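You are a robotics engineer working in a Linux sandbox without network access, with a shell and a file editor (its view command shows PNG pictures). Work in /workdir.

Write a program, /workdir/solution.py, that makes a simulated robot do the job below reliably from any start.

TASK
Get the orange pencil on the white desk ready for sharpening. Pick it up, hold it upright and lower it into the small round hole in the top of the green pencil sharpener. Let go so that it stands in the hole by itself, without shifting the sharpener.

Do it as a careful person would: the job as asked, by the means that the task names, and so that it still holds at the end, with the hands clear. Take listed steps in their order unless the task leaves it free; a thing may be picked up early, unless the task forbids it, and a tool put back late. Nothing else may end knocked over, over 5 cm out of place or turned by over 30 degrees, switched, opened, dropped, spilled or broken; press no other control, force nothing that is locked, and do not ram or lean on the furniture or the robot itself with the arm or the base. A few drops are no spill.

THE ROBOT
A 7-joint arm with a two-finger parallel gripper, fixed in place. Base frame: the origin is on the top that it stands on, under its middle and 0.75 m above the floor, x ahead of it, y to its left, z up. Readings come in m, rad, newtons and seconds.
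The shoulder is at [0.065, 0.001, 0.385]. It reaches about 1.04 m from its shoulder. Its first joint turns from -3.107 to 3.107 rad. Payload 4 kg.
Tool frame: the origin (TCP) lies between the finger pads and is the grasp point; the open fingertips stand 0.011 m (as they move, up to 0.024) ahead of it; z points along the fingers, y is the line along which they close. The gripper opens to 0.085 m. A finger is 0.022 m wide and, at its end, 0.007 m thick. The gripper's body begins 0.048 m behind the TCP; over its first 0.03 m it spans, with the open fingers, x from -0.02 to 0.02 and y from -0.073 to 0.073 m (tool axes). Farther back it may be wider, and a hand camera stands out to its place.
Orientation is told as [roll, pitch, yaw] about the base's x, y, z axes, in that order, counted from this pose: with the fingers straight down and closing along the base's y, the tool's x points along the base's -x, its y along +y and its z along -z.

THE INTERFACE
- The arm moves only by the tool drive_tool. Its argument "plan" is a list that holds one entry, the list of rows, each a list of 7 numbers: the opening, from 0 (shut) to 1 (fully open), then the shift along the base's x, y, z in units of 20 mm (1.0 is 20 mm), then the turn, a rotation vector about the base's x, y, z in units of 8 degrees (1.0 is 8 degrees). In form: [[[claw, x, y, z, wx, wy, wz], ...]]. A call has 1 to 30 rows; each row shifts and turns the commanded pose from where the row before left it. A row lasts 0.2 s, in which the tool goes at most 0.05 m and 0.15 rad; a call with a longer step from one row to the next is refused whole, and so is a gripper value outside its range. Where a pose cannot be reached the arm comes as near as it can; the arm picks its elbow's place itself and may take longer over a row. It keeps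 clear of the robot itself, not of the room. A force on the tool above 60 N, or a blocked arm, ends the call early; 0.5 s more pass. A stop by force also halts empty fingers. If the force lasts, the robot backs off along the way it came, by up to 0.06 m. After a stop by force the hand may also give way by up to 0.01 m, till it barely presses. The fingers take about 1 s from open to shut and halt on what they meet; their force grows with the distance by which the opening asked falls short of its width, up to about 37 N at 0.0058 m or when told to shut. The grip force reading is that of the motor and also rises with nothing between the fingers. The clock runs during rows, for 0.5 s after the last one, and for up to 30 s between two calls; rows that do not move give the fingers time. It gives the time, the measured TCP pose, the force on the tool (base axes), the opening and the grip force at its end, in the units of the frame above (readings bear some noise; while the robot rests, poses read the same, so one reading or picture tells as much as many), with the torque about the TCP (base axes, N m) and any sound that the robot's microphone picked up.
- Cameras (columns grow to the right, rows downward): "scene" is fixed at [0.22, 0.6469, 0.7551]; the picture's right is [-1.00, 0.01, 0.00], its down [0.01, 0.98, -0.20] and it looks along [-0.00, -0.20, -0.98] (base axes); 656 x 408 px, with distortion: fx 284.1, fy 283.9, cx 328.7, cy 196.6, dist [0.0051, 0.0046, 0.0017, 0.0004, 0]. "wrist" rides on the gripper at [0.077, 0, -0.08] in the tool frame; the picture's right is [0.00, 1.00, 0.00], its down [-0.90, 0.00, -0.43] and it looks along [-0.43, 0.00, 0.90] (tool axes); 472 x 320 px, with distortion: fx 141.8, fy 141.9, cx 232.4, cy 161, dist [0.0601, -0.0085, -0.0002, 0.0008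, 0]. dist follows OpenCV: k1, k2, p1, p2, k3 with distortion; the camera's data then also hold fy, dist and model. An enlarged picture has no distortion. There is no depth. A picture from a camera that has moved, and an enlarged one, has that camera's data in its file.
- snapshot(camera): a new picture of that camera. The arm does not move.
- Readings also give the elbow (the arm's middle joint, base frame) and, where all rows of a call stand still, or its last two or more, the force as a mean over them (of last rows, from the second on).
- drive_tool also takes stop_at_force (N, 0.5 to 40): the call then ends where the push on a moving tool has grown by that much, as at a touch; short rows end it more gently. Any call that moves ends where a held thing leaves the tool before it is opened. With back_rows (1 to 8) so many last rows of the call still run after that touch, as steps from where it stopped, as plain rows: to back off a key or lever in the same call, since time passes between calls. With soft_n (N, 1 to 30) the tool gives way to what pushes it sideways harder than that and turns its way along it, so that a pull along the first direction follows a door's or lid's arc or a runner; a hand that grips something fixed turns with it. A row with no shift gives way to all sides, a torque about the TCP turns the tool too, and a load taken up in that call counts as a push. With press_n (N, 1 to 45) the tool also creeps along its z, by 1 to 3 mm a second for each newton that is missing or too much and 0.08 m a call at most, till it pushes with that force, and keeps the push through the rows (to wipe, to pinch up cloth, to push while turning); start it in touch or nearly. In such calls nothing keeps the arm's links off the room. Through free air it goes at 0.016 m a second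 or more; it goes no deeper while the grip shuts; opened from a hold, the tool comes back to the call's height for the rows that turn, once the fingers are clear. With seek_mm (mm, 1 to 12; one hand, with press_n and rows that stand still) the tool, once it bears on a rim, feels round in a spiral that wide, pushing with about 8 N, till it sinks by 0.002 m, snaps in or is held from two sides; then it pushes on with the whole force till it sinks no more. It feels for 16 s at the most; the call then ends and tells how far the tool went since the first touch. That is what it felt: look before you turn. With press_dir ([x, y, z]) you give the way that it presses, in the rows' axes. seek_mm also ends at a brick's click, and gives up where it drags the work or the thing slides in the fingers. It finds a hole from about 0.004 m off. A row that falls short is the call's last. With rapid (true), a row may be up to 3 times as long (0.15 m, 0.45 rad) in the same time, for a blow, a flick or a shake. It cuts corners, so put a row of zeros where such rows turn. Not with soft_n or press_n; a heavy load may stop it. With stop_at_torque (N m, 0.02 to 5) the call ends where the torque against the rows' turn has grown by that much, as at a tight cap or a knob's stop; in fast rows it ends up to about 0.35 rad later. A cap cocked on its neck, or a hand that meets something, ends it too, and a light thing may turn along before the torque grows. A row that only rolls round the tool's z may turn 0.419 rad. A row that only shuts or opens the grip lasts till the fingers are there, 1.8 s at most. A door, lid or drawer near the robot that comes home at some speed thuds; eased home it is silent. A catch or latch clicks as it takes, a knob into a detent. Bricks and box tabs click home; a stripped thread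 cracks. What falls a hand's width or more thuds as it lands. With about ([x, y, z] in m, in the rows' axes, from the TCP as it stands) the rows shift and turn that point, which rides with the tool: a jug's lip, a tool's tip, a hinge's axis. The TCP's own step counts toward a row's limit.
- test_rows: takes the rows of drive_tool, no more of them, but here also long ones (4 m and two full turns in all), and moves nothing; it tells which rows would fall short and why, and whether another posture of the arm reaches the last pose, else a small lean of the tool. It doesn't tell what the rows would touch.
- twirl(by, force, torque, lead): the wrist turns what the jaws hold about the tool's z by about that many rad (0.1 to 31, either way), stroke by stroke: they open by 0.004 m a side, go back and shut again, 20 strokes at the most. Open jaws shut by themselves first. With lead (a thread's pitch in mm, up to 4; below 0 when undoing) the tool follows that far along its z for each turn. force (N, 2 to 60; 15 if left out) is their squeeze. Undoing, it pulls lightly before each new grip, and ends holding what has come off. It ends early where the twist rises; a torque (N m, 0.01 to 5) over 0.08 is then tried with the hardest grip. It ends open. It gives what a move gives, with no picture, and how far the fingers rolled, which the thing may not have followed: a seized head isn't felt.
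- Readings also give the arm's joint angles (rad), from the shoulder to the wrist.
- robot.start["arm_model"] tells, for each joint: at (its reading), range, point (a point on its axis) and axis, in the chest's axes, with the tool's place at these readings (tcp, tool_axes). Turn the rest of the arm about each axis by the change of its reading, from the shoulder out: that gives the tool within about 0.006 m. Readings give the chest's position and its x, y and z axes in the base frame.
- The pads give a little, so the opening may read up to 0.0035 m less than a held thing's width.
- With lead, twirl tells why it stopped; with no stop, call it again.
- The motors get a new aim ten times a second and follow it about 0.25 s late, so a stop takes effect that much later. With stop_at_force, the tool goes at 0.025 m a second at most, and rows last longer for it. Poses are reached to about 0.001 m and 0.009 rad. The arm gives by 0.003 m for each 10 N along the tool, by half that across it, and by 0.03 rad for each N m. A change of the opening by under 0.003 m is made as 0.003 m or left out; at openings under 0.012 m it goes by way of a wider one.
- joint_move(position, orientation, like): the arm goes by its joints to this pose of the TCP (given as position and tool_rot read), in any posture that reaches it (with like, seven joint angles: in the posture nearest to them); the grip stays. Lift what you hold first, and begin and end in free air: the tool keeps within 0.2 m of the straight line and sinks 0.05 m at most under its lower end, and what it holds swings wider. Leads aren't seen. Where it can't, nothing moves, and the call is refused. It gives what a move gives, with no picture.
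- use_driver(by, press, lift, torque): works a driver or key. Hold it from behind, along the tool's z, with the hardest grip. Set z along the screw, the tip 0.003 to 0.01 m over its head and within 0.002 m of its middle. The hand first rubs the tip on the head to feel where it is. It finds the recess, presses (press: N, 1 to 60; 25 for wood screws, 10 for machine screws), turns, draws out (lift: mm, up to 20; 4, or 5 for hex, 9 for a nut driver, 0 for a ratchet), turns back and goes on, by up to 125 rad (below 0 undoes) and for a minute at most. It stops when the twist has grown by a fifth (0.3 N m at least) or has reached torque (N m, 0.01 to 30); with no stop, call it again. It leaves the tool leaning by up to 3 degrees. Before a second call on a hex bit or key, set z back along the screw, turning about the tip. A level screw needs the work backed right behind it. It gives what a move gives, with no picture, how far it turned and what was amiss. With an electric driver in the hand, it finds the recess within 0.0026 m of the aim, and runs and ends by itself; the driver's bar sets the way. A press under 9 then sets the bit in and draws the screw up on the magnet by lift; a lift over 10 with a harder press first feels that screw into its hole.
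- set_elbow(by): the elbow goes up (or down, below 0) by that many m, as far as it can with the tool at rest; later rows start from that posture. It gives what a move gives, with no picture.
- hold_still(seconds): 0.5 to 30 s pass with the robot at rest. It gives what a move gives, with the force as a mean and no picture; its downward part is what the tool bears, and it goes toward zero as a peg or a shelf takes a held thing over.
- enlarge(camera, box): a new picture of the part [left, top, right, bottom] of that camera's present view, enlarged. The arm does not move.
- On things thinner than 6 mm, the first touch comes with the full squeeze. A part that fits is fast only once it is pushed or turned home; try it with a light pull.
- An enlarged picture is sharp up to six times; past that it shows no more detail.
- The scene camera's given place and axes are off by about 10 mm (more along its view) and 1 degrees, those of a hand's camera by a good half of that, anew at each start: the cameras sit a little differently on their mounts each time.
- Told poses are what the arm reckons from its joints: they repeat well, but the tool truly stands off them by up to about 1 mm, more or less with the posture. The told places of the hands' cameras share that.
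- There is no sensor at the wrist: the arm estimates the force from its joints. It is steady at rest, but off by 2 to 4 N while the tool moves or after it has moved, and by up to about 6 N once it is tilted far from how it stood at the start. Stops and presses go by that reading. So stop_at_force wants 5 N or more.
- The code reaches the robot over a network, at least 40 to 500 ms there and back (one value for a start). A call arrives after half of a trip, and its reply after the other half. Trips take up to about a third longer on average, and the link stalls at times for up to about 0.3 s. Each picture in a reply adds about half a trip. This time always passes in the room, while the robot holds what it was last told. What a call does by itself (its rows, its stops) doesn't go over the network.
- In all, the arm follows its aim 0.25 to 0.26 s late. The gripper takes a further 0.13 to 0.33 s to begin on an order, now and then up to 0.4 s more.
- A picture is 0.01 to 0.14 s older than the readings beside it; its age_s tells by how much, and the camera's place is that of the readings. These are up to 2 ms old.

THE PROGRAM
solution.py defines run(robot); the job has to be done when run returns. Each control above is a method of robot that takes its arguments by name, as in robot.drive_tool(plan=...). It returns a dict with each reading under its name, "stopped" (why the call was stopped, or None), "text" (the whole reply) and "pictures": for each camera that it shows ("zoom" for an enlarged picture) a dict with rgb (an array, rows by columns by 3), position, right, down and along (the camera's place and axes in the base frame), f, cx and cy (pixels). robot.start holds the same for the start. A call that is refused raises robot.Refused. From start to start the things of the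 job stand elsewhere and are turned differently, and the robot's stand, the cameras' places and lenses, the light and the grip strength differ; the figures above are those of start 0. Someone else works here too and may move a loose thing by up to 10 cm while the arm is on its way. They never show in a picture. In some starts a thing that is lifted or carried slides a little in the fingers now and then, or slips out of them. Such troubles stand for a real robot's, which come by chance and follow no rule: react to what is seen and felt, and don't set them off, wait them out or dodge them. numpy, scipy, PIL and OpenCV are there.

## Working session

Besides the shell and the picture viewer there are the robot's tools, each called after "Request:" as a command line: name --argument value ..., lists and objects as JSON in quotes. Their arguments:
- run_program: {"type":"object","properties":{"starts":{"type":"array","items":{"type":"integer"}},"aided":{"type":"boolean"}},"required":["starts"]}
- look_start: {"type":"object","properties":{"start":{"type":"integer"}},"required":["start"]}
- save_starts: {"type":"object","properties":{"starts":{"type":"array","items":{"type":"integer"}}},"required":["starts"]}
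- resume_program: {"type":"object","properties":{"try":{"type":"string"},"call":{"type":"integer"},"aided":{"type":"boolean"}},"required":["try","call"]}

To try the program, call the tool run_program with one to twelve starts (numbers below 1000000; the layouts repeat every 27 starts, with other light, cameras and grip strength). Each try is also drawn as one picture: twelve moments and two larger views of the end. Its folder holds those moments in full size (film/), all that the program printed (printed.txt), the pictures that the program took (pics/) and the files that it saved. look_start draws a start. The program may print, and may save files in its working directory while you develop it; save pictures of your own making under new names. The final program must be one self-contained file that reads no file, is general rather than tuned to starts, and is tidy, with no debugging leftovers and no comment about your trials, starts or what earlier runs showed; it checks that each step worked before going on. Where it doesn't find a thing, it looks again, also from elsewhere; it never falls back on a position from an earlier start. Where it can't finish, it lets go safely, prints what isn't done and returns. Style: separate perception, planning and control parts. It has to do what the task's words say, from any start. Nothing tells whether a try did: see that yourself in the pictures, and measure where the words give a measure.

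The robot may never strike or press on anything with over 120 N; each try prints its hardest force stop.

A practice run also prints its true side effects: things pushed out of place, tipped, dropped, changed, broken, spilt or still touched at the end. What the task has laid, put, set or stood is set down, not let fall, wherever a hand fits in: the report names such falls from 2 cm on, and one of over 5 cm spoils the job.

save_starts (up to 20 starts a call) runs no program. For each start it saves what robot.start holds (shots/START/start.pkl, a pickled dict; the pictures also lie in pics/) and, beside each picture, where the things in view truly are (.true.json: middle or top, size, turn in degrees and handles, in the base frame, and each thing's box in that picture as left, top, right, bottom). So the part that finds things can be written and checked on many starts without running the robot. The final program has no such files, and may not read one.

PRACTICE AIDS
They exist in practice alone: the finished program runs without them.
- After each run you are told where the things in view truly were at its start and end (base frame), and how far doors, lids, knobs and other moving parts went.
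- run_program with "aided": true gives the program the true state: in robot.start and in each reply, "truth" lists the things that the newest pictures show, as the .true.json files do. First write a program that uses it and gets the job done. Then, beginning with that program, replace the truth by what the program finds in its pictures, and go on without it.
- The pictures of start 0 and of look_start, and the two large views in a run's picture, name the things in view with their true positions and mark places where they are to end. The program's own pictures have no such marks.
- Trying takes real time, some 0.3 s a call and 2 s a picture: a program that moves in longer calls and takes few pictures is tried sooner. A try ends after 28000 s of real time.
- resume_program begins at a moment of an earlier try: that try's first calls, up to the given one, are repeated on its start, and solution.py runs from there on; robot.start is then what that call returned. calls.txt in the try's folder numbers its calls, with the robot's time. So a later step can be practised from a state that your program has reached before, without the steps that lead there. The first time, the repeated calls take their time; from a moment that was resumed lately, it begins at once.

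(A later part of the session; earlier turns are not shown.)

```bash
cd /workdir; cat src/10_base.py src/60_plan.py
```

```text
"""Stand the orange pencil, point down, in the hole of the green sharpener.

Perception finds the sharpener's ring, the pencil and the things around them, and corrects the
cameras' mounts. Planning chooses a grasp, a side to insert from and the routes between them.
Control carries the steps out and checks each one before the next.
"""
from contextlib import contextmanager, suppress
from functools import cached_property
from itertools import product
from typing import NamedTuple

import cv2
import numpy as np
from scipy import ndimage
from scipy.optimize import least_squares
from scipy.spatial import KDTree
from scipy.spatial.transform import Rotation

# Sizes of the things, in m. The desk top is the plane z = 0.
PENCIL_LENGTH = 0.172
PENCIL_RADIUS = 0.0037
LEAD_LENGTH = 0.003                      # ahead of the wooden point, from which lengths are measured
PAINT_FROM, PAINT_TO = 0.014, 0.149      # the painted barrel
RUBBER_FROM = 0.162
SHARPENER_HEIGHT = 0.125
SHARPENER_TOP = 0.085                    # side of its top face
RING_RADII = (0.0115, 0.0105)            # the metal ring round the hole, at its foot and its top
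RING_HEIGHT = 0.003
HOLE_DEPTH = 0.040

# The hand, in the tool frame.
MAX_OPENING = 0.085
HAND_CAMERA = np.array([0.077, 0.0, -0.08])

# Working heights.
LOOK_HEIGHT = 0.10                       # of the hand over its grasp, for a close look at the pencil
HOVER = 0.03                             # of the carried pencil's point over the sharpener

UP = np.array([0.0, 0.0, 1.0])
FINGERS_DOWN = np.diag([-1.0, 1.0, -1.0])      # the orientation from which roll, pitch and yaw count


class Trouble(Exception):
    """A step did not work."""


# ------------------------------------------------------------------------------------------------
# Geometry
# ------------------------------------------------------------------------------------------------

def unit(v):
    return v / np.linalg.norm(v, axis=-1, keepdims=True)


def level(v):
    """The horizontal part of a vector."""
    return v * np.array([1.0, 1.0, 0.0])


def turn(rotvec):
    return Rotation.from_rotvec(rotvec).as_matrix()


def turn_between(a, b):
    """The rotation vector, in base axes, that takes orientation a to orientation b."""
    return Rotation.from_matrix(b @ a.T).as_rotvec()


def angle(a, b):
    return np.arctan2(np.linalg.norm(np.cross(a, b)), a @ b)


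def swing(a, b):
    """The shortest rotation vector that takes direction a to direction b."""
    axis = np.cross(a, b)
    return axis / max(np.linalg.norm(axis), 1e-12) * angle(a, b)


def axes(z, x):
    """The orientation with this z axis whose x axis lies nearest to x."""
    z = unit(z)
    x = unit(x - z * (x @ z))
    return np.column_stack([x, np.cross(z, x), z])


class Pose(NamedTuple):
    p: np.ndarray
    R: np.ndarray

    @classmethod
    def of(cls, reading):
        rotation = Rotation.from_euler("xyz", reading["tool_rot"]).as_matrix()
        return cls(np.array(reading["position"], float), rotation @ FINGERS_DOWN)

    @property
    def rpy(self):
        return Rotation.from_matrix(self.R @ FINGERS_DOWN.T).as_euler("xyz")

    def to_base(self, points):
        return points @ self.R.T + self.p

    def to_tool(self, points):
        return (points - self.p) @ self.R

    def shifted(self, by):
        return Pose(self.p + by, self.R)


class Pencil(NamedTuple):
    """A pencil's point, and the direction from there to its rubber end."""
    tip: np.ndarray
    back: np.ndarray

    def at(self, distance):
        return self.tip + np.multiply.outer(distance, self.back)

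    @property
    def middle(self):
        return self.at(PENCIL_LENGTH / 2)

    def in_base(self, pose):
        return Pencil(pose.to_base(self.tip), pose.R @ self.back)

    def in_tool(self, pose):
        return Pencil(pose.to_tool(self.tip), self.back @ pose.R)

    def gap_to(self, other):
        ends = np.array([0.0, PENCIL_LENGTH])
        return np.linalg.norm(self.at(ends) - other.at(ends), axis=1).max()


ON_DESK = Pencil(PENCIL_RADIUS * UP, np.array([1.0, 0.0, 0.0]))


# ------------------------------------------------------------------------------------------------
# Planning
# ------------------------------------------------------------------------------------------------

class Surroundings:
    """Everything seen on the desk, taken as solid from there down."""
    CELL, HALF = 0.003, 0.66
    LEVELS = np.array([0.0, 0.016, 0.03, 0.045, 0.06, 0.09, 0.135, 0.17, 0.25, 0.55])
    TALL, TALL_MARGIN = 0.16, 0.012      # a tall thing may stand on a wider, featureless one

    def __init__(self, points, mouth):
        self.points, self.mouth = points, mouth
        grid = level_grid(level(mouth), self.HALF, self.CELL)
        self.corner = grid[0, 0, :2]
        from_hole = np.linalg.norm(grid - level(mouth), axis=-1)
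        heights = np.select([from_hole < 0.06, from_hole < 0.075], [SHARPENER_HEIGHT + RING_HEIGHT, 0.015])
        np.maximum.at(heights, self._cells(points, len(grid)), points[:, 2])
        tall = heights > self.TALL
        if tall.any():
            heights[ndimage.distance_transform_edt(~tall) * self.CELL < self.TALL_MARGIN] = self.LEVELS[-1]
        self.distances = np.stack([ndimage.distance_transform_edt(heights <= floor) * self.CELL
                                   if np.any(heights > floor) else np.ones_like(heights)
                                   for floor in self.LEVELS[:-1]], axis=-1)

    def with_sharpener_at(self, mouth):
        its_own = np.linalg.norm(level(self.points - self.mouth), axis=1) < 0.1
        return Surroundings(self.points + np.outer(its_own, level(mouth - self.mouth)), mouth)

    def with_standing_pencil(self):
        top = level_grid(self.mouth + (PENCIL_LENGTH - HOLE_DEPTH) * UP, 0.009, self.CELL)
        return Surroundings(np.vstack([self.points, top.reshape(-1, 3)]), self.mouth)

    def _cells(self, points, size):
        cells = np.clip(np.round((points[..., :2] - self.corner) / self.CELL).astype(int), 0, size - 1)
        return cells[..., 1], cells[..., 0]

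    def clearance(self, pose, balls):
        """The least gap between these (x, y, z, radius) balls of the tool frame and the things."""
        centres = pose.to_base(balls[:, :3])
        beside = self.distances[self._cells(centres, len(self.distances))]
        above = np.maximum(centres[:, 2:] - self.LEVELS[1:], 0)
        return np.min(np.hypot(beside, above).min(axis=1) - balls[:, 3])

    def crank_clearance(self, pose, balls):
        """The least gap between these balls and what rises above the sharpener's top beside it."""
        from_hole = np.linalg.norm(level(self.points - self.mouth), axis=1)
        high = self.points[:, 2] > SHARPENER_HEIGHT + 2 * RING_HEIGHT
        distances, _ = KDTree(self.points[high & (from_hole > 0.04)]).query(pose.to_base(balls[:, :3]))
        return np.min(distances - balls[:, 3])


def fingertip_reach(opening):
    """How far the fingertips stand ahead of the TCP; they swing forward as they close."""
    return np.sqrt(0.0575 ** 2 - (0.037 - (MAX_OPENING - opening) / 2) ** 2) - 0.033


def pencil_balls(pencil):
    return np.array([(*point, PENCIL_RADIUS) for point in pencil.at(np.linspace(0, PENCIL_LENGTH, 16))])


def hand_balls(opening, held=None):
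    """The hand, the wrist and a held pencil as (x, y, z, radius) balls in the tool frame."""
    tip, half, share = fingertip_reach(opening), opening / 2, opening / MAX_OPENING
    finger = [(half + 0.004, tip - 0.004, 0.004), (half + 0.006, tip - 0.018, 0.006),
              (half + 0.008, tip - 0.032, 0.008), (half + 0.024, tip - 0.051, 0.008),
              (0.041 + 0.024 * share, -0.046 - 0.017 * share, 0.008),
              (0.056 + 0.009 * share, -0.064 - 0.022 * share, 0.008)]
    balls = [(x, side * y, z, r) for y, z, r in finger for side in (-1, 1) for x in (-0.008, 0.008)]
    balls += [(0, 0, z, 0.042) for z in (-0.095, -0.125)]
    balls += [(0, 0, z, 0.047) for z in (-0.16, -0.2, -0.24)] + [(0, 0, -0.3, 0.055)]
    balls += [(0.082, 0, -0.095, 0.024)] + [(0.058, y, -0.165, 0.026) for y in (-0.025, 0, 0.025)]
    return np.array(balls) if held is None else np.vstack([balls, pencil_balls(held)])


class ArmModel:
    """The arm with its elbow up, to foresee how far its elbow and wrist have to bend and roll."""

    def __init__(self, start):
        model = start["arm_model"]
        points = np.array(model["point"])
        self.shoulder = np.array(start["chest position"]) + points[1]
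        self.upper_arm = np.linalg.norm(points[3] - points[1])
        self.forearm = np.linalg.norm(points[5] - points[3])
        self.hand = np.linalg.norm(model["tcp"] - points[5])
        self.limits = np.array(model["range"])[[3, 5, 6], 1]

    def outward(self, point):
        return unit(level(point - self.shoulder))

    def _links(self, point, z):
        """The line from shoulder to wrist, the elbow's bend and the forearm's direction."""
        span = point - self.hand * z - self.shoulder
        a, b, c = self.upper_arm, self.forearm, np.linalg.norm(span)
        elbow = np.arccos(np.clip((c * c - a * a - b * b) / (2 * a * b), -1, 1))
        droop = np.arccos(np.clip((c * c + b * b - a * a) / (2 * b * c), -1, 1))
        return span, elbow, axes(span, -UP) @ np.array([np.sin(droop), 0, np.cos(droop)])

    def joints(self, pose):
        """The seven joint angles at this pose."""
        z = pose.R[:, 2]
        span, elbow, forearm = self._links(pose.p, z)
        bend_way, x = z @ axes(forearm, np.cross(np.cross(UP, span), forearm)), pose.R[:, 0] @ axes(z, forearm)
        return np.array([np.arctan2(span[1], span[0]), angle(UP, forearm) - elbow, 0.0, elbow,
                         np.arctan2(-bend_way[1], bend_way[0]), angle(forearm, z), np.arctan2(-x[1], x[0])])

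    def roll(self, pose, near=0.0):
        """The wrist's roll at this pose, counted within half a turn of `near`."""
        return near + (self.joints(pose)[6] - near + np.pi) % (2 * np.pi) - np.pi

    def pose(self, point, z, roll):
        return Pose(point, axes(z, self._links(point, unit(z))[2]) @ turn(-roll * UP))

    def strain(self, pose):
        """By about how many rad the pose leaves the easy range of the elbow and the wrist's bend."""
        span, elbow, forearm = self._links(pose.p, pose.R[:, 2])
        stretch = np.linalg.norm(span) - (self.upper_arm + self.forearm - 0.008)
        wrist = angle(forearm, pose.R[:, 2])
        return max(0, elbow - self.limits[0] + 0.15, 30 * stretch, wrist - self.limits[1] + 0.12, 0.3 - wrist)

    def path(self, start, start_roll, goal):
        """Poses from start to goal, one for each row, with the roll kept inside its range."""
        own_roll, goal_roll = self.roll(start, start_roll), self.roll(goal)
        if abs(goal_roll) > self.limits[2] - 0.1 and goal_roll * own_roll < 0:
            goal_roll -= np.copysign(2 * np.pi, goal_roll)
        tilt = swing(start.R[:, 2], goal.R[:, 2])
        rows = 1
        while True:
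            poses = [self.pose(start.p + t * (goal.p - start.p), turn(t * tilt) @ start.R[:, 2],
                               own_roll + t * (goal_roll - own_roll)) for t in np.linspace(0, 1, rows + 1)]
            longest = max(max(np.linalg.norm(b.p - a.p) / 0.04, np.linalg.norm(turn_between(a.R, b.R)) / 0.13)
                          for a, b in zip(poses, poses[1:]))
            if longest <= 1:
                return poses[1:], goal_roll
            if rows > 400:
                raise Trouble("the wrist has no smooth way to the next pose")
            rows = int(np.ceil(rows * longest))


def clear_spot(model, mouth):
    """A place on the desk beyond the sharpener, with room to turn the hand."""
    return level(mouth) + 0.16 * model.outward(mouth)


def plan_route(model, around, balls, start, start_roll, goal):
    """The simplest, lowest route that keeps clear: direct, over the top, or by way of the spot
    where there is room to turn."""
    def raised(pose, height):
        return [pose.shifted((height - pose.p[2]) * UP)] if height > pose.p[2] + 0.01 else []

    def moved(pose, height):
        point = clear_spot(model, around.mouth) + max(height, min(pose.p[2], 0.26)) * UP
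        return [model.pose(point, pose.R[:, 2], model.roll(pose))]

    options = [[]]
    for height in (0.10, 0.18, 0.27):
        up, down = raised(start, height), raised(goal, height)
        away, toward = moved(start, height), moved(goal, height)
        options += [away, toward, up + down, up + away, toward + down, up + away + toward + down]
    wanted = min(0.03, around.clearance(start, balls) - 0.003, around.clearance(goal, balls) - 0.003)
    routes = []
    for stops in options:
        poses, roll = [start], start_roll
        for stop in stops + [goal]:
            leg, roll = model.path(poses[-1], roll, stop)
            poses += leg
        lack = max(0, wanted - min(around.clearance(pose, balls) for pose in poses))
        strain = max(map(model.strain, poses)) - max(model.strain(start), model.strain(goal))
        routes.append((lack + 0.1 * strain, poses[1:]))
        if routes[-1][0] < 0.001:
            break
    fault, poses = min(routes, key=lambda route: route[0])
    if fault > 0.025:
        raise Trouble("there is no clear route to the next pose")
    return poses


def fit_to_insert(held, station):
    """Whether a pencil held like this reaches the hole's floor, with its point in the hand
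    camera's view."""
    ahead = held.tip - HAND_CAMERA
    return 0.056 < station < 0.135 and ahead[0] < 0.26 * ahead[2]


class Grasp(NamedTuple):
    """The pencil's point is on the camera's side of the hand, so that the camera sees it go in."""
    station: float      # how far from the point the pads take it
    lean: float         # how far the fingers slant toward the point
    opening: float
    offset: float       # of the hand from the pencil, along the tool's y: closing draws it away

    def pose(self, pencil, opening):
        """The pose, at this opening, at which the pads' lowest corners just clear the desk."""
        down = unit(pencil.back * (pencil.back @ UP) - UP)
        R = axes(np.cos(self.lean) * down - np.sin(self.lean) * pencil.back, -pencil.back)
        corner = np.array([0.011 * np.clip(-self.lean / 0.1, -1, 1), -self.offset, fingertip_reach(opening)])
        return Pose(pencil.at(self.station) + (PENCIL_RADIUS - 0.0003) * down - R @ corner, R)

    def held(self):
        """The pencil in the tool frame, once the fingers have closed."""
        return ON_DESK.in_tool(self._replace(offset=0.0).pose(ON_DESK, 2 * PENCIL_RADIUS))


def overlap(point, places):
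    """How far a point reaches into the neighbourhoods of these places."""
    return sum(max(0, 0.03 - np.linalg.norm(place - point)) for place in places)


def plan_grasp(model, around, pencil, failed):
    """The plainest grasp within reach that keeps the hand clear and away from the places where it
    has failed, or None. Beside a wall the hand stands off to one side. In a tight spot the pencil
    is taken near an end, to be laid down elsewhere."""
    spreads = [(0.028, 0.0), (0.020, 0.0)] + [(opening, side * (opening / 2 - 0.008))
                                              for opening in (0.04, 0.06, MAX_OPENING) for side in (-1, 1)]
    ranked = []
    for station, lean, (opening, offset) in product(np.arange(0.03, 0.151, 0.01), np.radians([0, 7, 15, 22, 30]),
                                                    spreads):
        grasp = Grasp(station, lean, opening, offset)
        pose = grasp.pose(pencil, opening)
        gap = min(around.clearance(grasp.pose(pencil, w), hand_balls(w))
                  for w in (opening, opening / 2, 2 * PENCIL_RADIUS))
        strain = max(model.strain(pose), model.strain(pose.shifted(LOOK_HEIGHT * UP)))
        if gap < -0.001 or strain > 0.08:
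            continue
        cost = (300 * max(0, 0.008 - gap) + 40 * max(0, 0.025 - gap) + 15 * abs(opening - 0.028)
                + 20 * abs(station - 0.085) + 20 * strain + 100 * overlap(pose.p, failed)
                + 1.0 * (not fit_to_insert(grasp.held(), station)))
        if offset:
            drawn = [pencil.in_tool(pose.shifted(-share * offset * pose.R[:, 1])) for share in (0.5, 1.0)]
            swept = min(around.clearance(pose, pencil_balls(way)) for way in drawn)
            cost += 25 * abs(offset) + 6 * lean + 200 * max(0, 0.003 - swept)
        else:
            cost += 1.5 * abs(lean - np.radians(15))
        ranked.append((cost, grasp))
    return min(ranked)[1] if ranked else None


class Rake(NamedTuple):
    """A pose with one fingertip on the desk behind the pencil, and the shift that draws it out."""
    pose: Pose
    opening: float
    stroke: np.ndarray


def plan_rake(model, around, pencil, failed):
    """The way to draw the pencil out of a spot where no grasp fits or reaches. The hand is turned
    against the pencil and slants away, so that little more than a fingertip needs room behind it."""
    ranked = []
    for side, flip, station, yaw, lean, opening in product(
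            (-1, 1), (-1, 1), np.linspace(0.015, 0.155, 8), np.radians([-55, -40, -28, 28, 40, 55]),
            np.radians([20, 30, 40]), (0.045, MAX_OPENING)):
        away = side * np.cross(UP, pencil.back)
        to_other_finger = turn(yaw * UP) @ away
        slant = unit(away - to_other_finger * (away @ to_other_finger))
        R = axes(-np.cos(lean) * UP - np.sin(lean) * slant, flip * slant)
        corner = 0.011 * flip * R[:, 0] - opening / 2 * to_other_finger + fingertip_reach(opening) * R[:, 2]
        pose = Pose(level(pencil.at(station)) - 0.005 * away + 0.0005 * UP - corner, R)
        stroke = 0.035 * away
        balls = hand_balls(opening)
        gap = around.clearance(pose, balls)
        gap_after = around.clearance(pose.shifted(stroke), hand_balls(opening, pencil.in_tool(pose)))
        cost = (300 * max(0, 0.006 - gap) + 100 * max(0, 0.01 - gap_after) + lean + 20 * model.strain(pose)
                + 3 * abs(station - PENCIL_LENGTH / 2) + 30 * overlap(pose.p, failed))
        ranked.append((cost, gap, Rake(pose, opening, stroke)))
    _, gap, rake = min(ranked, key=lambda item: item[0])
    if gap < -0.005:
        raise Trouble("no finger fits behind the pencil where it lies")
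    return rake


def plan_lay_down(model, around, grasp, held):
    """The pose that lays the held pencil on the desk where there is most room."""
    outward = model.outward(around.mouth)
    across = np.cross(UP, outward)
    ranked = []
    for out, aside, degrees in product((-0.02, 0.01), (-0.03, 0.0, 0.03), (-110, -90, -70, 70, 90, 110)):
        back = turn(np.radians(degrees) * UP) @ outward
        middle = clear_spot(model, around.mouth) + out * outward + aside * across + PENCIL_RADIUS * UP
        pencil = Pencil(middle - back * grasp.station, back)
        pose = grasp._replace(offset=0.0).pose(pencil, 2 * PENCIL_RADIUS)
        ranked.append((min(around.clearance(pose, hand_balls(0.03, way)) for way in (held, grasp.held())), pose))
    return max(ranked, key=lambda item: item[0])[1]


def upright_pose(held, side, tip):
    """The pose that holds the pencil upright with its point at `tip` and the hand toward `side`."""
    R = axes(UP, -side) @ axes(held.back, UP).T
    return Pose(tip - R @ held.tip, R)


def release_opening(pose):
    """An opening that frees the pencil however it leans in the hole, and no wider, as the crank
    stands close by."""
    return float(np.clip(0.02 + 0.4 * (pose.p[2] - SHARPENER_HEIGHT), 0.028, 0.06))


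def plan_side(model, around, held, mouth, scene_camera):
    """The side of the hole for the hand: easy for the arm, clear of things, and such that the
    scene camera looks across the hand camera's line of sight."""
    toward_scene = unit(level(scene_camera - mouth))
    ranked = []
    for degrees in np.r_[85:121:5, -115:-84:5]:
        side = turn(np.radians(degrees) * UP) @ model.outward(mouth)
        pose = upright_pose(held, side, mouth - HOLE_DEPTH * UP)
        crossing_angle = abs(np.cross(side, toward_scene)[2])
        balls = hand_balls(release_opening(pose))
        cost = (20 * model.strain(pose) + 200 * max(0, 0.02 - around.clearance(pose, balls))
                + 300 * max(0, 0.015 - around.crank_clearance(pose, balls))
                + 4 * max(0, 0.7 - crossing_angle) + 0.01 * abs(abs(degrees) - 105) + 0.5 * (degrees < 0))
        ranked.append((cost, degrees, side))
    return min(ranked)[2]


def plan_sighting(model, around, held, side, mouth):
    """A pose close to the upright one, from which the hand camera looks down on the hole past
    the pencil's point."""
    R = axes(-side - 0.3 * UP, -UP)
    height = max(0.06, HOVER - (R @ (held.tip - HAND_CAMERA))[2])
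    sights = [R @ np.array([0.2, aside, 1.0]) for aside in (-0.2, 0.2)]
    return max((Pose(mouth + sight * height / sight[2] - R @ HAND_CAMERA, R) for sight in sights),
               key=lambda pose: around.crank_clearance(pose, hand_balls(0, held)) - model.strain(pose))


def viewing_pose(model, target, distance, z, roll, aside=0.0):
    """A pose with the target in the hand camera's clear view, that far from the camera and by
    the slope `aside` to the picture's right."""
    in_tool = HAND_CAMERA + distance * unit(np.array([-0.15, aside, 1.0]))
    pose = model.pose(target - distance * unit(z), z, roll)
    for _ in range(3):
        pose = model.pose(target - pose.R @ in_tool, z, roll)
    return pose
```

```bash
cd /workdir; cat src/70_control.py
```

```text
# ------------------------------------------------------------------------------------------------
# Control
# ------------------------------------------------------------------------------------------------

class Arm:
    """Moves the tool, and keeps track of where it was told to be and where it is."""

    def __init__(self, robot, model):
        self.robot, self.model = robot, model
        self.reading = robot.start
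        self.aim = self.pose
        self.opening = MAX_OPENING

    @property
    def pose(self):
        return Pose.of(self.reading)

    @property
    def roll(self):
        return self.reading["joint angles"][6]

    @property
    def holds_pencil(self):
        return self.opening == 0 and 0.002 < self.reading["grip_width"] < 0.011

    def _row(self, start, goal):
        return [float(value) for value in (self.opening / MAX_OPENING, *(goal.p - start.p) / 0.02,
                                           *np.degrees(turn_between(start.R, goal.R)) / 8)]

    @property
    def lag(self):
        """How far the tool, or a point 0.1 m from it, is from its aim."""
        pose = self.pose
        return max(np.linalg.norm(pose.p - self.aim.p), 0.1 * np.linalg.norm(turn_between(pose.R, self.aim.R)))

    def _drive(self, poses, **options):
        rows = [self._row(a, b) for a, b in zip([self.aim] + poses, poses)]
        self.reading = self.robot.drive_tool(plan=[rows], **options)
        self.aim = poses[-1]
        self._check_arrival()

    def _check_arrival(self):
        if self.reading["stopped"] or self.lag > 0.03:
            self.aim = self.pose
            raise Trouble(self.reading["stopped"] or "the arm fell short of its aim")

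    def follow(self, poses, **options):
        """Drive through these poses, one for each row; raises Trouble where the tool stops short."""
        poses = poses + poses[-1:]
        for first in range(0, len(poses), 30):
            self._drive(poses[first:first + 30], **options)
        if self.lag > 0.004:
            self._drive([self.aim] * 2)
        if self.lag > 0.004:
            self.aim = self.pose

    def straight(self, goal, step=0.02, **options):
        """A short straight move in rows of at most `step`."""
        shift, spin = goal.p - self.aim.p, turn_between(self.aim.R, goal.R)
        rows = int(np.ceil(max(np.linalg.norm(shift) / step, np.linalg.norm(spin) / 0.08, 1)))
        self.follow([Pose(self.aim.p + t * shift, turn(t * spin) @ self.aim.R)
                     for t in np.arange(1, rows + 1) / rows], **options)

    def trim(self, goal, **options):
        """Move by what the measured pose lacks, which takes out the arm's standing error."""
        self.straight(Pose(self.aim.p + goal.p - self.pose.p, goal.R @ self.pose.R.T @ self.aim.R), **options)

    def grip(self, opening):
        self.opening = opening
        self._drive([self.aim])

    def centre_elbow(self):
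        """Bring back an elbow that has drifted to one side, as it does while the wrist rolls."""
        if abs(self.reading["joint angles"][2]) > 0.25:
            posture = [*self.model.joints(self.aim)[:6], self.model.roll(self.aim, self.roll)]
            with suppress(self.robot.Refused):
                self.reading = self.robot.joint_move(position=self.aim.p.tolist(), orientation=self.aim.rpy.tolist(),
                                                     like=list(map(float, posture)))
                self._check_arrival()


class Camera:
    """Takes pictures, with what has been learnt about the camera's mount and colour cast."""

    def __init__(self, robot, name):
        self.robot, self.name = robot, name
        self.mount = np.zeros(6)
        self.whole = robot.start["pictures"][name]
        self.gains = white_gains(self.whole)

    def view(self, picture):
        return View(picture, self.mount, self.gains)

    @property
    def position(self):
        return self.view(self.whole).pose.p

    def snapshot(self):
        self.whole = self.robot.snapshot(camera=self.name)["pictures"][self.name]
        return self.view(self.whole)

    def zoom(self, points, margin):
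        """An enlarged view round these points, for a camera that has not moved since its last
        snapshot; None if they are out of view."""
        whole = self.view(self.whole)
        points = np.reshape(points, (-1, 3))
        pixels = whole.project(points)[whole.shows(points, 2)]
        if len(pixels) == 0:
            return None
        half = np.maximum(np.ptp(pixels, axis=0) / 2 + margin / whole.pixel_size(points.mean(axis=0)),
                          whole.size / 12)
        middle = (pixels.min(axis=0) + pixels.max(axis=0)) / 2
        box = np.clip([middle - half, middle + half], 0, whole.size).round().astype(int)
        return self.view(self.robot.enlarge(camera=self.name, box=box.ravel().tolist())["pictures"]["zoom"])

    def sight_ring(self, near):
        """(picture, pixel) of the hole's mouth, or None."""
        view = self.zoom(near, 0.045)
        pixel = None if view is None else measure_ring(view, near, 0.04)
        return None if pixel is None else (view.picture, pixel)

    def place(self, sighting):
        """Where a sighting puts the hole's mouth."""
        return self.view(sighting[0]).on_plane(sighting[1], SHARPENER_HEIGHT)

    def find_ring(self, near=None):
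        """A sighting in a new picture: near that place if it is there, or else anywhere."""
        whole = self.snapshot()
        sighting = None if near is None else self.sight_ring(near)
        for guess in [] if sighting else spot_rings(whole)[:2]:
            sighting = sighting or self.sight_ring(guess)
        return sighting

    def search_ring(self):
        sighting = self.find_ring()
        return None if sighting is None else self.place(sighting)

    def trace_point(self, guess, station):
        """A trace of the pencil's front in a new picture, or None."""
        self.snapshot()
        view = self.zoom(guess.at(np.linspace(-0.035, 0.05, 6)), 0.01)
        return None if view is None else trace_front(view, guess, station)

    def trace_pencil(self, guess, reach=0.02):
        view = self.zoom(guess.at(np.linspace(-0.015, PENCIL_LENGTH + 0.015, 9)), reach + 0.01)
        return None if view is None else trace_whole(view, guess, reach)

    def search_pencil(self, around):
        """A trace of the lying pencil, if it shows anywhere in the camera's view."""
        for guess in spot_pencils(self.snapshot(), around):
            trace = self.trace_pencil(guess)
            if trace:
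                return trace
        return None


class Job:
    """The steps of the job. Each raises Trouble where it did not work; `run` then backs off and
    goes on from the state that it finds."""
    ATTEMPTS = 12

    def __init__(self, robot):
        self.robot = robot
        self.model = ArmModel(robot.start)
        self.arm = Arm(robot, self.model)
        self.scene, self.wrist = Camera(robot, "scene"), Camera(robot, "wrist")
        self.mouth = None           # the middle of the hole, level with the sharpener's top
        self.calibrated = False
        self.around = None
        self.scene_ring = None      # the scene camera's last sighting of the mouth
        self.scene_marks = []       # other points that it saw and whose places are known
        self.failed = []            # places where a grasp did not work
        self.grasp = None
        self.held = None            # the pencil in the tool frame
        self.insertions = 0         # tried with the present hold
        self.may_stand = False      # the pencil left the fingers at the hole

    # -- moving --

    def travel(self, goal):
        arm = self.arm
        arm.centre_elbow()
        if self.around is None:
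            poses, _ = self.model.path(arm.aim, arm.roll, goal)
        else:
            around = self.around.with_standing_pencil() if self.may_stand else self.around
            poses = plan_route(self.model, around, hand_balls(arm.opening, self.held), arm.aim, arm.roll, goal)
        for stage in np.array_split(np.arange(len(poses)), np.ceil(len(poses) / 9)):
            arm.follow([poses[k] for k in stage])
            arm.centre_elbow()

    def search(self, look):
        """What `look` first finds from high viewpoints, or None. The room beside the desk is not
        mapped, so the hand keeps near the sharpener or, until that is found, near where it is."""
        outward = self.model.outward(self.arm.aim.p if self.mouth is None else self.mouth)
        spread = 0 if self.mouth is None else 20
        for degrees, roll in ((0, 1.6), (-spread, 0.8), (0, 0.0), (spread, -0.8), (0, -1.6)):
            heading = turn(np.radians(degrees) * UP) @ outward
            point = level(self.model.shoulder) + 0.42 * heading + 0.38 * UP
            self.travel(self.model.pose(point, 0.3 * heading - UP, roll))
            if (found := look()) is not None:
                return found
        return None

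    # -- finding the sharpener --

    def find_sharpener(self):
        self.mouth = self.scene.search_ring()
        if self.mouth is None:
            self.mouth = self.search(self.wrist.search_ring)
        if self.mouth is None:
            raise Trouble("the sharpener's hole was not found")

    def calibrate(self):
        """Look at the hole from several poses, which gives its place and the hand camera's mount."""
        outward = self.model.outward(self.mouth)
        sightings = []
        for distance, inward, roll, aside in ((0.32, 0.0, 1.6, 0.0), (0.17, 0.0, 2.4, 0.0), (0.18, 0.45, 1.3, 0.0),
                                              (0.17, 0.0, -0.7, 0.0), (0.21, 0.0, 0.1, 0.6), (0.21, 0.0, 0.1, -0.6),
                                              (0.26, 0.15, 0.5, 0.0)):
            self.travel(viewing_pose(self.model, self.mouth, distance, -UP - inward * outward, roll, aside))
            sightings.append(self.wrist.find_ring(self.mouth))
            if sightings[-1] is None:
                raise Trouble("the hand camera does not see the hole")
            self.mouth = self.wrist.place(sightings[-1])
        mount, mouth, miss = calibrate_hand_camera(sightings, self.mouth)
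        if miss > 0.0015:
            raise Trouble("the views of the hole disagree")
        self.wrist.mount, self.mouth, self.calibrated = mount, mouth, True

    def note_mouth(self, mouth):
        """Take note that the sharpener now stands elsewhere."""
        self.mouth, self.scene_ring = mouth, None
        if self.around is not None:
            self.around = self.around.with_sharpener_at(mouth)

    def check_by_wrist(self):
        """Look at the hole with the hand camera, and follow the sharpener if it has been moved.
        Gives the place on the line of sight nearest to the mouth, or None if it does not show."""
        sighting = self.wrist.find_ring(self.mouth)
        if sighting is None:
            return None
        view = self.wrist.view(sighting[0])
        ray = view.rays(sighting[1])
        nearest = view.pose.p + ray * (ray @ (self.mouth - view.pose.p))
        if np.linalg.norm(nearest - self.mouth) < 0.005:
            return nearest
        self.note_mouth(self.wrist.place(sighting))
        return self.mouth

    def check_by_scene(self):
        """Whether the scene camera sees the hole where it saw it before; None if it is hidden."""
        sighting = self.scene.find_ring(self.mouth)
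        if sighting is None:
            return None
        before, slack = (self.scene.place(self.scene_ring), 0.005) if self.scene_ring else (self.mouth, 0.06)
        self.scene_ring = sighting if np.linalg.norm(self.scene.place(sighting) - before) < slack else None
        return self.scene_ring is not None

    def find_sharpener_again(self):
        if self.search(self.check_by_wrist) is None:
            raise Trouble("the sharpener's hole was not found")

    # -- finding the pencil --

    def survey(self):
        """Map the things on the desk from above the sharpener, and find the pencil."""
        outward = self.model.outward(self.mouth)
        point = level(self.model.shoulder) + 0.44 * outward + 0.37 * UP
        middle = self.model.pose(point, 0.5 * outward - UP, np.pi / 2)
        beyond = level(self.mouth) + 0.25 * outward + np.outer([-0.17, 0.17], np.cross(UP, outward))
        wide, close = [], []
        for x, y in ((0.06, 0), (0, 0.06), (-0.06, 0), (0, -0.06), (0, 0)):
            self.travel(middle.shifted(middle.R @ np.array([x, y, 0.0])))
            wide.insert(0, self.wrist.snapshot())
            close.insert(0, self.wrist.zoom([beyond - 0.13 * outward, beyond + 0.13 * outward], 0.02))
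        self.check_by_wrist()
        self.check_by_scene()
        pencil = self.find_pencil()
        points = [raised_points(stereo_points(wide, 0.14), 0.012, pencil),
                  raised_points(stereo_points(close, 0.25), 0.004, pencil)]
        self.around = Surroundings(np.vstack(points), self.mouth)
        return pencil

    def find_pencil(self):
        """The lying pencil. Where both cameras see it, its ends also mark the scene camera."""
        by_wrist, by_scene = self.wrist.search_pencil(self.mouth), self.scene.search_pencil(self.mouth)
        if by_wrist and by_scene and not self.scene_marks:
            pencil, ends = lay_like(by_wrist), np.array([0.0, PENCIL_LENGTH])
            if pencil.gap_to(lay_like(by_scene)) < 0.06:
                pixels = by_scene.view.project(by_scene.pencil.at(ends))
                self.scene_marks = [(by_scene.view.picture, pixel, point, 0.002)
                                    for pixel, point in zip(pixels, pencil.at(ends))]
        trace = by_wrist or by_scene or self.search(lambda: self.wrist.search_pencil(self.mouth))
        if trace is None:
            raise Trouble("the pencil was not found")
        self.may_stand = False
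        return lay_like(trace)

    # -- picking up --

    @contextmanager
    def trying(self, pose):
        """Count this grasp pose among the failed ones, unless the block runs to its end."""
        self.failed.append(pose.p)
        yield pose
        self.failed.pop()

    def rake(self, pencil):
        """Draw the pencil out of a tight or distant spot with a fingertip."""
        arm = self.arm
        low, opening, stroke = plan_rake(self.model, self.around, pencil, self.failed)
        self.failed.append(low.p)
        arm.grip(opening)
        self.travel(low.shifted(stroke + 0.06 * UP))
        arm.straight(low.shifted(stroke / 2 + 0.014 * UP), step=0.005, stop_at_force=8)
        for goal in (low.shifted(0.012 * UP), low):
            with suppress(Trouble):     # a touch only ends that part of the way in
                arm.trim(goal, step=0.003, stop_at_force=7)
        arm.straight(arm.aim.shifted(stroke), step=0.003, stop_at_force=12)
        arm.straight(arm.aim.shifted(0.012 * UP - 0.1 * stroke), step=0.004)
        self.back_off()

    def lies_between_fingers(self, pencil, grasp):
        """Whether the pencil is still where the grasp expects it."""
        if fit_to_insert(grasp.held(), grasp.station):
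            trace = self.wrist.trace_point(pencil, grasp.station)
            return trace is not None and np.linalg.norm(lay_like(trace, pencil).tip - pencil.tip) < 0.006
        trace = trace_barrel(self.wrist.snapshot(), pencil, 0.008)
        return trace is not None and np.linalg.norm(trace.pencil.at(grasp.station) - pencil.at(grasp.station)) < 0.004

    def approach(self, pencil):
        """Come down to just over the pencil, looking again on the way. Gives it and the grasp."""
        arm = self.arm
        for _ in range(5):
            grasp = plan_grasp(self.model, self.around, pencil, self.failed)
            if grasp is None:
                raise Trouble("no grasp fits the pencil where it lies")
            with self.trying(grasp.pose(pencil, grasp.opening)) as low:
                self.travel(low.shifted(LOOK_HEIGHT * UP))
            arm.grip(max(grasp.opening, 0.04))
            self.wrist.snapshot()
            trace = (self.wrist.trace_pencil(pencil) or self.wrist.search_pencil(self.mouth)
                     or self.scene.search_pencil(self.mouth))
            if trace is None:
                raise Trouble("the pencil is no longer under the hand")
            expected, pencil = pencil, lay_like(trace, pencil)
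            if pencil.gap_to(expected) > 0.008:
                continue
            arm.grip(grasp.opening)
            with self.trying(grasp.pose(pencil, grasp.opening)) as low:
                arm.straight(low.shifted(0.06 * UP))
                arm.straight(low.shifted(0.015 * UP), step=0.005, stop_at_force=8)
            if self.lies_between_fingers(pencil, grasp):
                return pencil, grasp
            arm.straight(low.shifted(LOOK_HEIGHT * UP))
        raise Trouble("the pencil does not stay in place")

    def close_on(self, pencil, grasp):
        arm = self.arm
        with self.trying(grasp.pose(pencil, grasp.opening)) as low:
            arm.trim(low.shifted(0.004 * UP), step=0.003, stop_at_force=7)
            arm.trim(low, step=0.002)
            if arm.pose.p[2] > low.p[2] + 0.003:
                raise Trouble("the hand came to rest on something")
            # A finger that has to draw the pencil along does so in small steps, so as not to ride
            # over it. The fingertips sink as they close, and the hand rises in step.
            for opening in np.arange(grasp.opening - 0.004, 0.0115, -0.004) if grasp.offset else ():
                goal = grasp.pose(pencil, opening)
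                if goal.p[2] > arm.pose.p[2] + 0.0005:
                    arm.trim(goal)
                arm.grip(opening)
            arm.grip(0)
            if not arm.holds_pencil:
                raise Trouble("the fingers closed on nothing")

    def pick(self, pencil):
        arm = self.arm
        pencil, grasp = self.approach(pencil)
        self.close_on(pencil, grasp)
        tip, back = pencil.in_tool(arm.pose)
        self.grasp, self.held, self.insertions = grasp, Pencil(tip * [1, 0, 1], unit(back * [1, 0, 1])), 0
        if trace := self.wrist.trace_point(self.held.in_base(arm.pose), grasp.station):
            self.held = lay_like(trace, pencil).in_tool(arm.pose)
        arm.straight(arm.aim.shifted(0.03 * UP), step=0.008)
        self.check_hold()

    def check_hold(self):
        if not self.arm.holds_pencil:
            raise Trouble("the pencil slipped out of the fingers")

    def lay_down(self):
        """Lay the held pencil on a clear part of the desk."""
        pose = plan_lay_down(self.model, self.around, self.grasp, self.held)
        self.travel(pose.shifted(0.05 * UP))
        with suppress(Trouble):     # a touch ends the way down
            self.arm.straight(pose.shifted(0.002 * UP), step=0.003, stop_at_force=8)
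        self.held = None
        self.back_off()

    # -- inserting --

    @property
    def station(self):
        """How far from its point the pencil is held."""
        return (self.grasp.held().at(self.grasp.station) - self.held.tip) @ self.held.back

    def confirm_mouth(self):
        """Check that the hole is still there, and bring its place and the scene camera into line
        with the hand camera's view."""
        expected, nearest = self.mouth, self.check_by_wrist()
        in_place = self.check_by_scene()
        if nearest is None and not in_place:
            self.back_off()
            self.find_sharpener_again()
            raise Trouble("the hole did not show beside the pencil")
        if nearest is not None:
            self.mouth = nearest
        if np.linalg.norm(self.mouth - expected) > 0.005:
            raise Trouble("the sharpener has been moved")
        if self.scene_ring is not None:
            self.scene.mount = calibrate_scene_camera(self.scene_marks + [(*self.scene_ring, self.mouth, 0.0002)])

    def measure_hold(self):
        """Measure how the pencil now sits in the fingers, with both cameras where they see it."""
        self.check_hold()
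        pose = self.arm.pose
        guess = self.held.in_base(pose)
        trace = self.wrist.trace_point(guess, self.station)
        if trace is None:           # it may have slid as far as its rubber
            self.held = Pencil(self.held.at(self.station - PENCIL_LENGTH), self.held.back)
            raise Trouble("the pencil's point does not show")
        traces = [trace]
        if self.scene.mount.any() and (view := self.scene.zoom(guess.at(np.linspace(0, PAINT_TO, 4)), 0.02)):
            traces += filter(None, [trace_barrel(view, guess, 0.015)])
        self.held = fit_pencil(traces, guess, (self.station, 0.002, 0.03)).in_tool(pose)
        if not fit_to_insert(self.held, self.station):
            raise Trouble("the pencil has slid in the fingers")

    def line_up(self, side):
        """Bring the pencil upright, with its point just over the middle of the hole."""
        arm = self.arm
        self.travel(plan_sighting(self.model, self.around, self.held, side, self.mouth))
        self.confirm_mouth()
        arm.straight(upright_pose(self.held, side, self.mouth + HOVER * UP), step=0.012)
        for _ in range(6):
            self.measure_hold()
            goal = upright_pose(self.held, side, self.mouth + 0.02 * UP)
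            miss = self.held.in_base(arm.pose).tip - self.held.in_base(goal).tip
            if (np.linalg.norm(level(miss)) < 0.001 and abs(miss[2]) < 0.003
                    and np.linalg.norm(turn_between(arm.pose.R, goal.R)) < 0.02):
                return
            arm.trim(goal, step=0.006, stop_at_force=8)
        raise Trouble("the pencil's point does not settle over the hole")

    def insert(self):
        self.insertions += 1
        if self.insertions > 1:
            self.measure_hold()
        if self.check_by_scene() is False:
            self.find_sharpener_again()
        side = plan_side(self.model, self.around, self.held, self.mouth, self.scene.position)
        self.line_up(side)
        for depth in (0.004, 0.018, HOLE_DEPTH - 0.003):
            self.arm.trim(upright_pose(self.held, side, self.mouth - depth * UP), step=0.002, stop_at_force=6)
            self.check_hold()
        self.held, self.may_stand = None, True
        self.back_off()

    def stands_in_hole(self):
        """Look from above and to one side whether the pencil stands in the hole."""
        side = unit(level(self.arm.aim.p - self.mouth))
        roll = self.model.roll(self.arm.aim)
        self.travel(viewing_pose(self.model, self.mouth + 0.05 * UP, 0.28, -side - 0.9 * UP, roll))
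        for camera in (self.wrist, self.scene):
            camera.snapshot()
            view = camera.zoom([self.mouth, self.mouth + 0.11 * UP], 0.035)
            if view is not None and trace_standing(view, self.mouth):
                return True
        return False

    # -- the whole job --

    def back_off(self):
        """Get the hand clear, opening it unless it carries the pencil."""
        arm = self.arm
        at_hole = self.grasp is not None and np.linalg.norm(level(arm.aim.p - self.mouth)) < 0.06
        if self.held is not None and not arm.holds_pencil:
            self.held, self.may_stand = None, at_hole
        if self.held is None and arm.opening < 0.02:
            arm.grip(0.02)
            if at_hole and self.may_stand:
                arm.grip(release_opening(arm.aim))
                arm.straight(arm.aim.shifted(0.05 * unit(level(-arm.aim.R[:, 2])) + 0.01 * UP), step=0.01)
        height = SHARPENER_HEIGHT + PENCIL_LENGTH + 0.02 if at_hole else LOOK_HEIGHT + 0.03
        arm.straight(arm.aim.shifted(max(height - arm.aim.p[2], 0) * UP), step=0.015)

    def attempt(self):
        """Go on from the present state; tells whether the job is done."""
        if not self.calibrated:
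            self.find_sharpener()
            self.calibrate()
        if self.held is None:
            if self.may_stand and self.stands_in_hole():
                return True
            pencil = self.survey()
            if plan_grasp(self.model, self.around, pencil, self.failed) is None:
                self.rake(pencil)
                return False
            self.pick(pencil)
        if self.insertions >= 2 or not fit_to_insert(self.held, self.station):
            self.lay_down()
            return False
        self.insert()
        return self.stands_in_hole()

    def run(self):
        faults = (Trouble, self.robot.Refused)
        for _ in range(self.ATTEMPTS):
            try:
                if self.attempt():
                    print("The pencil stands in the sharpener.")
                    return
            except faults as fault:
                print(f"A step failed: {fault}.")
                with suppress(*faults):
                    self.back_off()
        if self.held is not None:
            with suppress(*faults):
                self.lay_down()
        print("Not done: the pencil is not standing in the sharpener.")


def run(robot):
    Job(robot).run()
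```

```bash
cd /workdir; ls -la runs/021_start132 runs/022_start132 runs/020_start132 | head -60; cat dev/lg.py dev/resume.py dev/hooks.py build.sh; nproc
```

```text
runs/020_start132:
total 1840
drwxr-xr-x   2 agent agent    4096 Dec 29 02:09 .
drwxr-xr-x 112 agent agent    4096 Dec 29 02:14 ..
-rw-r--r--   1 agent agent   10470 Jan  1  1970 calls.txt
-rw-r--r--   1 agent agent 1789880 Jan  1  1970 film.png
-rw-r--r--   1 agent agent     607 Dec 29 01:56 printed.txt
-rw-r--r--   1 agent agent   68906 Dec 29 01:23 solution.py

runs/021_start132:
total 30048
drwxr-xr-x   4 agent agent     4096 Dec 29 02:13 .
drwxr-xr-x 112 agent agent     4096 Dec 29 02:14 ..
-rw-r--r--   1 agent agent     2041 Jan  1  1970 calls.txt
drwxr-xr-x   2 agent agent     4096 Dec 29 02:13 film
-rw-r--r--   1 agent agent  1846634 Jan  1  1970 film.png
-rw-r--r--   1 agent agent 28807737 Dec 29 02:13 log.pkl
drwxr-xr-x   2 agent agent     4096 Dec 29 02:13 pics
-rw-r--r--   1 agent agent    11813 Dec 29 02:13 printed.txt
-rw-r--r--   1 agent agent    73836 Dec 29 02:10 solution.py

runs/022_start132:
total 20776
drwxr-xr-x   4 agent agent     4096 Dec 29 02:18 .
drwxr-xr-x 112 agent agent     4096 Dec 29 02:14 ..
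-rw-r--r--   1 agent agent     2795 Jan  1  1970 calls.txt
drwxr-xr-x   2 agent agent     4096 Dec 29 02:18 film
-rw-r--r--   1 agent agent  1858051 Jan  1  1970 film.png
-rw-r--r--   1 agent agent 19301588 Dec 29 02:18 log.pkl
drwxr-xr-x   2 agent agent     4096 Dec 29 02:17 pics
-rw-r--r--   1 agent agent     9503 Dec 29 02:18 printed.txt
-rw-r--r--   1 agent agent    75306 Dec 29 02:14 solution.py
import pickle,sys
sys.path.insert(0,'/workdir/dev')
from sol import *
from sheet import sheet
np.set_printoptions(precision=2,suppress=True,linewidth=170)
def load(r): return pickle.load(open(f'runs/{r}/log.pkl','rb'))['log']
def V(e): return View(e['pic'],e['mount'],e['gains'])
def sel(L,ctx,cam='wrist',kind='enlarge'): return [e for e in L if e['ctx'].endswith(ctx) and e['cam']==cam and e['kind']==kind]
def truth(e,name): return next((t for t in e['truth'] or [] if t['name']==name),None)
# usage: resume.py RUN [extra.py]  -> solution.py that goes on from a call of RUN with its calibration
import sys,pickle,subprocess,numpy as np
D=pickle.load(open(f'runs/{sys.argv[1]}/log.pkl','rb'))
e=[e for e in D['log'] if e['cam']=='wrist' and e['ctx']=='survey'][0]
def plain(x):
    if isinstance(x,dict): return {k:plain(v) for k,v in x.items()}
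    return np.asarray(x).tolist()
subprocess.run(['./build.sh','dev'])
open('solution.py','a').write(f'''
_init2 = Job.__init__
def _i2(s, robot):
    st = dict(robot.start); st['arm_model'] = {plain(D['start']['arm_model'])!r}; st['chest position'] = {plain(D['start']['chest position'])!r}
    st['pictures'] = {{c: robot._r.snapshot(camera=c)['pictures'][c] for c in ('scene', 'wrist')}}
    robot.start = st
    _init2(s, robot)
    s.arm.opening = st['grip_width']; s.wrist.mount = np.array({e['mount'].tolist()}); s.wrist.gains = np.array({e['gains'].tolist()}); s.mouth = np.array({e['mouth'].tolist()}); s.calibrated = True
Job.__init__ = _i2
''' + (open(sys.argv[2]).read() if len(sys.argv)>2 else ''))


# ---------------- development logging (not part of the final program) ----------------
import pickle as _pk, functools as _ft
np.set_printoptions(precision=1, suppress=True, linewidth=170)
_LOG = []; _S = {'truth': {}, 'job': None, 'ctx': []}
def _true_pencil():
    return _S['truth'].get('pencil')
class _Spy:
    def __init__(s, r): s._r = r; s.start = r.start; s.Refused = r.Refused; s.n = 0
    def __getattr__(s, name):
        def call(**k):
            r = getattr(s._r, name)(**k); s.n += 1
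            for t in r.get('truth') or []: _S['truth'][t['name']] = t
            j = _S['job']
            if r.get('pictures'):
                for p in r['pictures'].values(): pass
                _LOG.append(dict(n=s.n, ctx='/'.join(_S['ctx']), cam=k.get('camera'), kind=name, pic=p, pose=tuple(j.arm.pose), mount=(j.wrist if k.get('camera') == 'wrist' else j.scene).mount.copy(),
                                 gains=(j.wrist if k.get('camera') == 'wrist' else j.scene).gains, mouth=j.mouth, held=None if j.held is None else tuple(j.held), truth=r.get('truth')))
            if name in ('drive_tool', 'joint_move'):
                print('  #%d %s rows %d t %.1f p %s F %s w %.4f/%.0f q %s model %s %s %s' % (s.n, _S['ctx'][-1:], len(k['plan'][0]) if 'plan' in k else -1, r['time'], 1000 * np.array(r['position']), r['force'], r['grip_width'], r['finger_force'],
                      [round(x, 2) for x in r['joint angles']], [round(float(x), 2) for x in j.model.joints(Pose.of(r))[[3,5,6]]], r['stopped'] or '', [l for l in r['text'].split('\n') if 'sound' in l or 'short' in l or 'heard' in l] or ''))
            return r
        return call
def _wrap(cls, name, say=None):
    f = getattr(cls, name) if isinstance(cls, type) else cls[name]
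    @_ft.wraps(f)
    def g(*a, **k):
        _S['ctx'].append(name)
        try: r = f(*a, **k)
        except Trouble as e:
            if not getattr(e, 'said', 0): print('* TROUBLE in', _S['ctx'], e); e.said = 1; _S.setdefault('troubles', []).append(str(e)[:45])
            raise
        finally: _S['ctx'].pop()
        if say: print('*', name, say(r, *a))
        return r
    setattr(cls, name, g) if isinstance(cls, type) else cls.__setitem__(name, g)
def _pen(p): return 'tip %s mid %s back %s' % (1000 * p.tip, 1000 * p.middle, 1000 * p.back)
def _tp():
    t = _true_pencil(); return '' if not t else 'TRUE %s yaw %s tilt %s z %s' % (t['centre'], t['yaw'], t['tilt'], t['foot_top_z'])
def _held(r, j, *a): return 'held %s | base %s | tip-mouth %s %s' % (_pen(j.held), _pen(j.held.in_base(j.arm.pose)), 1000 * (j.held.in_base(j.arm.pose).tip - j.mouth), _tp())
_says = dict(calibrate=lambda r, j: 'mount %s mouth %s' % (1000 * j.wrist.mount, 1000 * j.mouth), find_pencil=lambda r, j: _pen(r) + _tp(), approach=lambda r, j, p: _pen(r[0]) + _tp(),
             pick=_held, measure_hold=_held, confirm_mouth=lambda r, j: 'mouth %s scene %s %s TRUE %s' % (1000 * j.mouth, j.scene_ring is not None, 1000 * j.scene.mount, _S['truth'].get('sharpener hole', {}).get('top')),
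             check_by_scene=lambda r, j: r, check_by_wrist=lambda r, j: None if r is None else 1000 * (r - j.mouth), lies_between_fingers=lambda r, *a: r, lay_down=lambda *a: '', stands_in_hole=lambda r, j: str(r) + _tp())
_wrap(Camera, 'trace_point'); _wrap(Camera, 'trace_pencil'); _wrap(Camera, 'search_pencil'); _wrap(Camera, 'find_ring')
for _n, _f in list(vars(Job).items()):
    if callable(_f) and not _n.startswith('_') and _n not in ('trying', 'travel', 'lookouts', 'run', 'check_hold', 'attempt', 'search'): _wrap(Job, _n, _says.get(_n))
_wrap(globals(), 'plan_grasp', lambda g, m, ar, p, f: None if g is None else 'st %.3f lean %.0f w %.3f off %.3f gap %.4f' % (g.station, np.degrees(g.lean), g.opening, g.offset, ar.clearance(g.pose(p, g.opening), hand_balls(g.opening))))
_wrap(globals(), 'plan_rake', lambda r, m, ar, p, f: 'p %s z %s y %s w %.3f gap %.4f' % (1000 * r.pose.p, 1000 * r.pose.R[:, 2], 1000 * r.pose.R[:, 1], r.opening, ar.clearance(r.pose, hand_balls(r.opening))))
_wrap(globals(), 'plan_side', lambda s, m, ar, h, mo, sc: 'az-45 %.0f scene az-45 %.0f' % (np.degrees(np.arctan2(s[1], s[0])) - 45, np.degrees(np.arctan2(*(sc - mo)[1::-1])) - 45))
_wrap(globals(), 'calibrate_hand_camera', lambda r, *a: 'miss %.2f' % (1000 * r[2]))
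_wrap(globals(), 'fit_pencil', lambda r, tr, *a: 'traces %s' % [round(1000 * float(np.linalg.norm(t.seen[1] - t.seen[0]))) for t in tr])
_rp = raised_points
def raised_points(*a):
    r = _rp(*a); _S.setdefault('points', []).append(r); return r
_init = Job.__init__
def _i(s, robot): _S['job'] = s; _init(s, robot)
Job.__init__ = _i
_run = run
def run(robot):
    try: _run(_Spy(robot))
    finally:
        _pk.dump(dict(log=_LOG, points=_S.get('points'), start={k: v for k, v in robot.start.items() if k != 'pictures'}), open('log.pkl', 'wb'))
        for _ in range(2500): print()
        print('SUMMARY', _S.get('troubles'))
#!/bin/bash
cd /workdir; cat src/*.py > dev/sol.py
if [ "$1" = dev ]; then cat dev/sol.py dev/hooks.py > solution.py; elif [ "$1" = final ]; then cp dev/sol.py solution.py; fi
2
```

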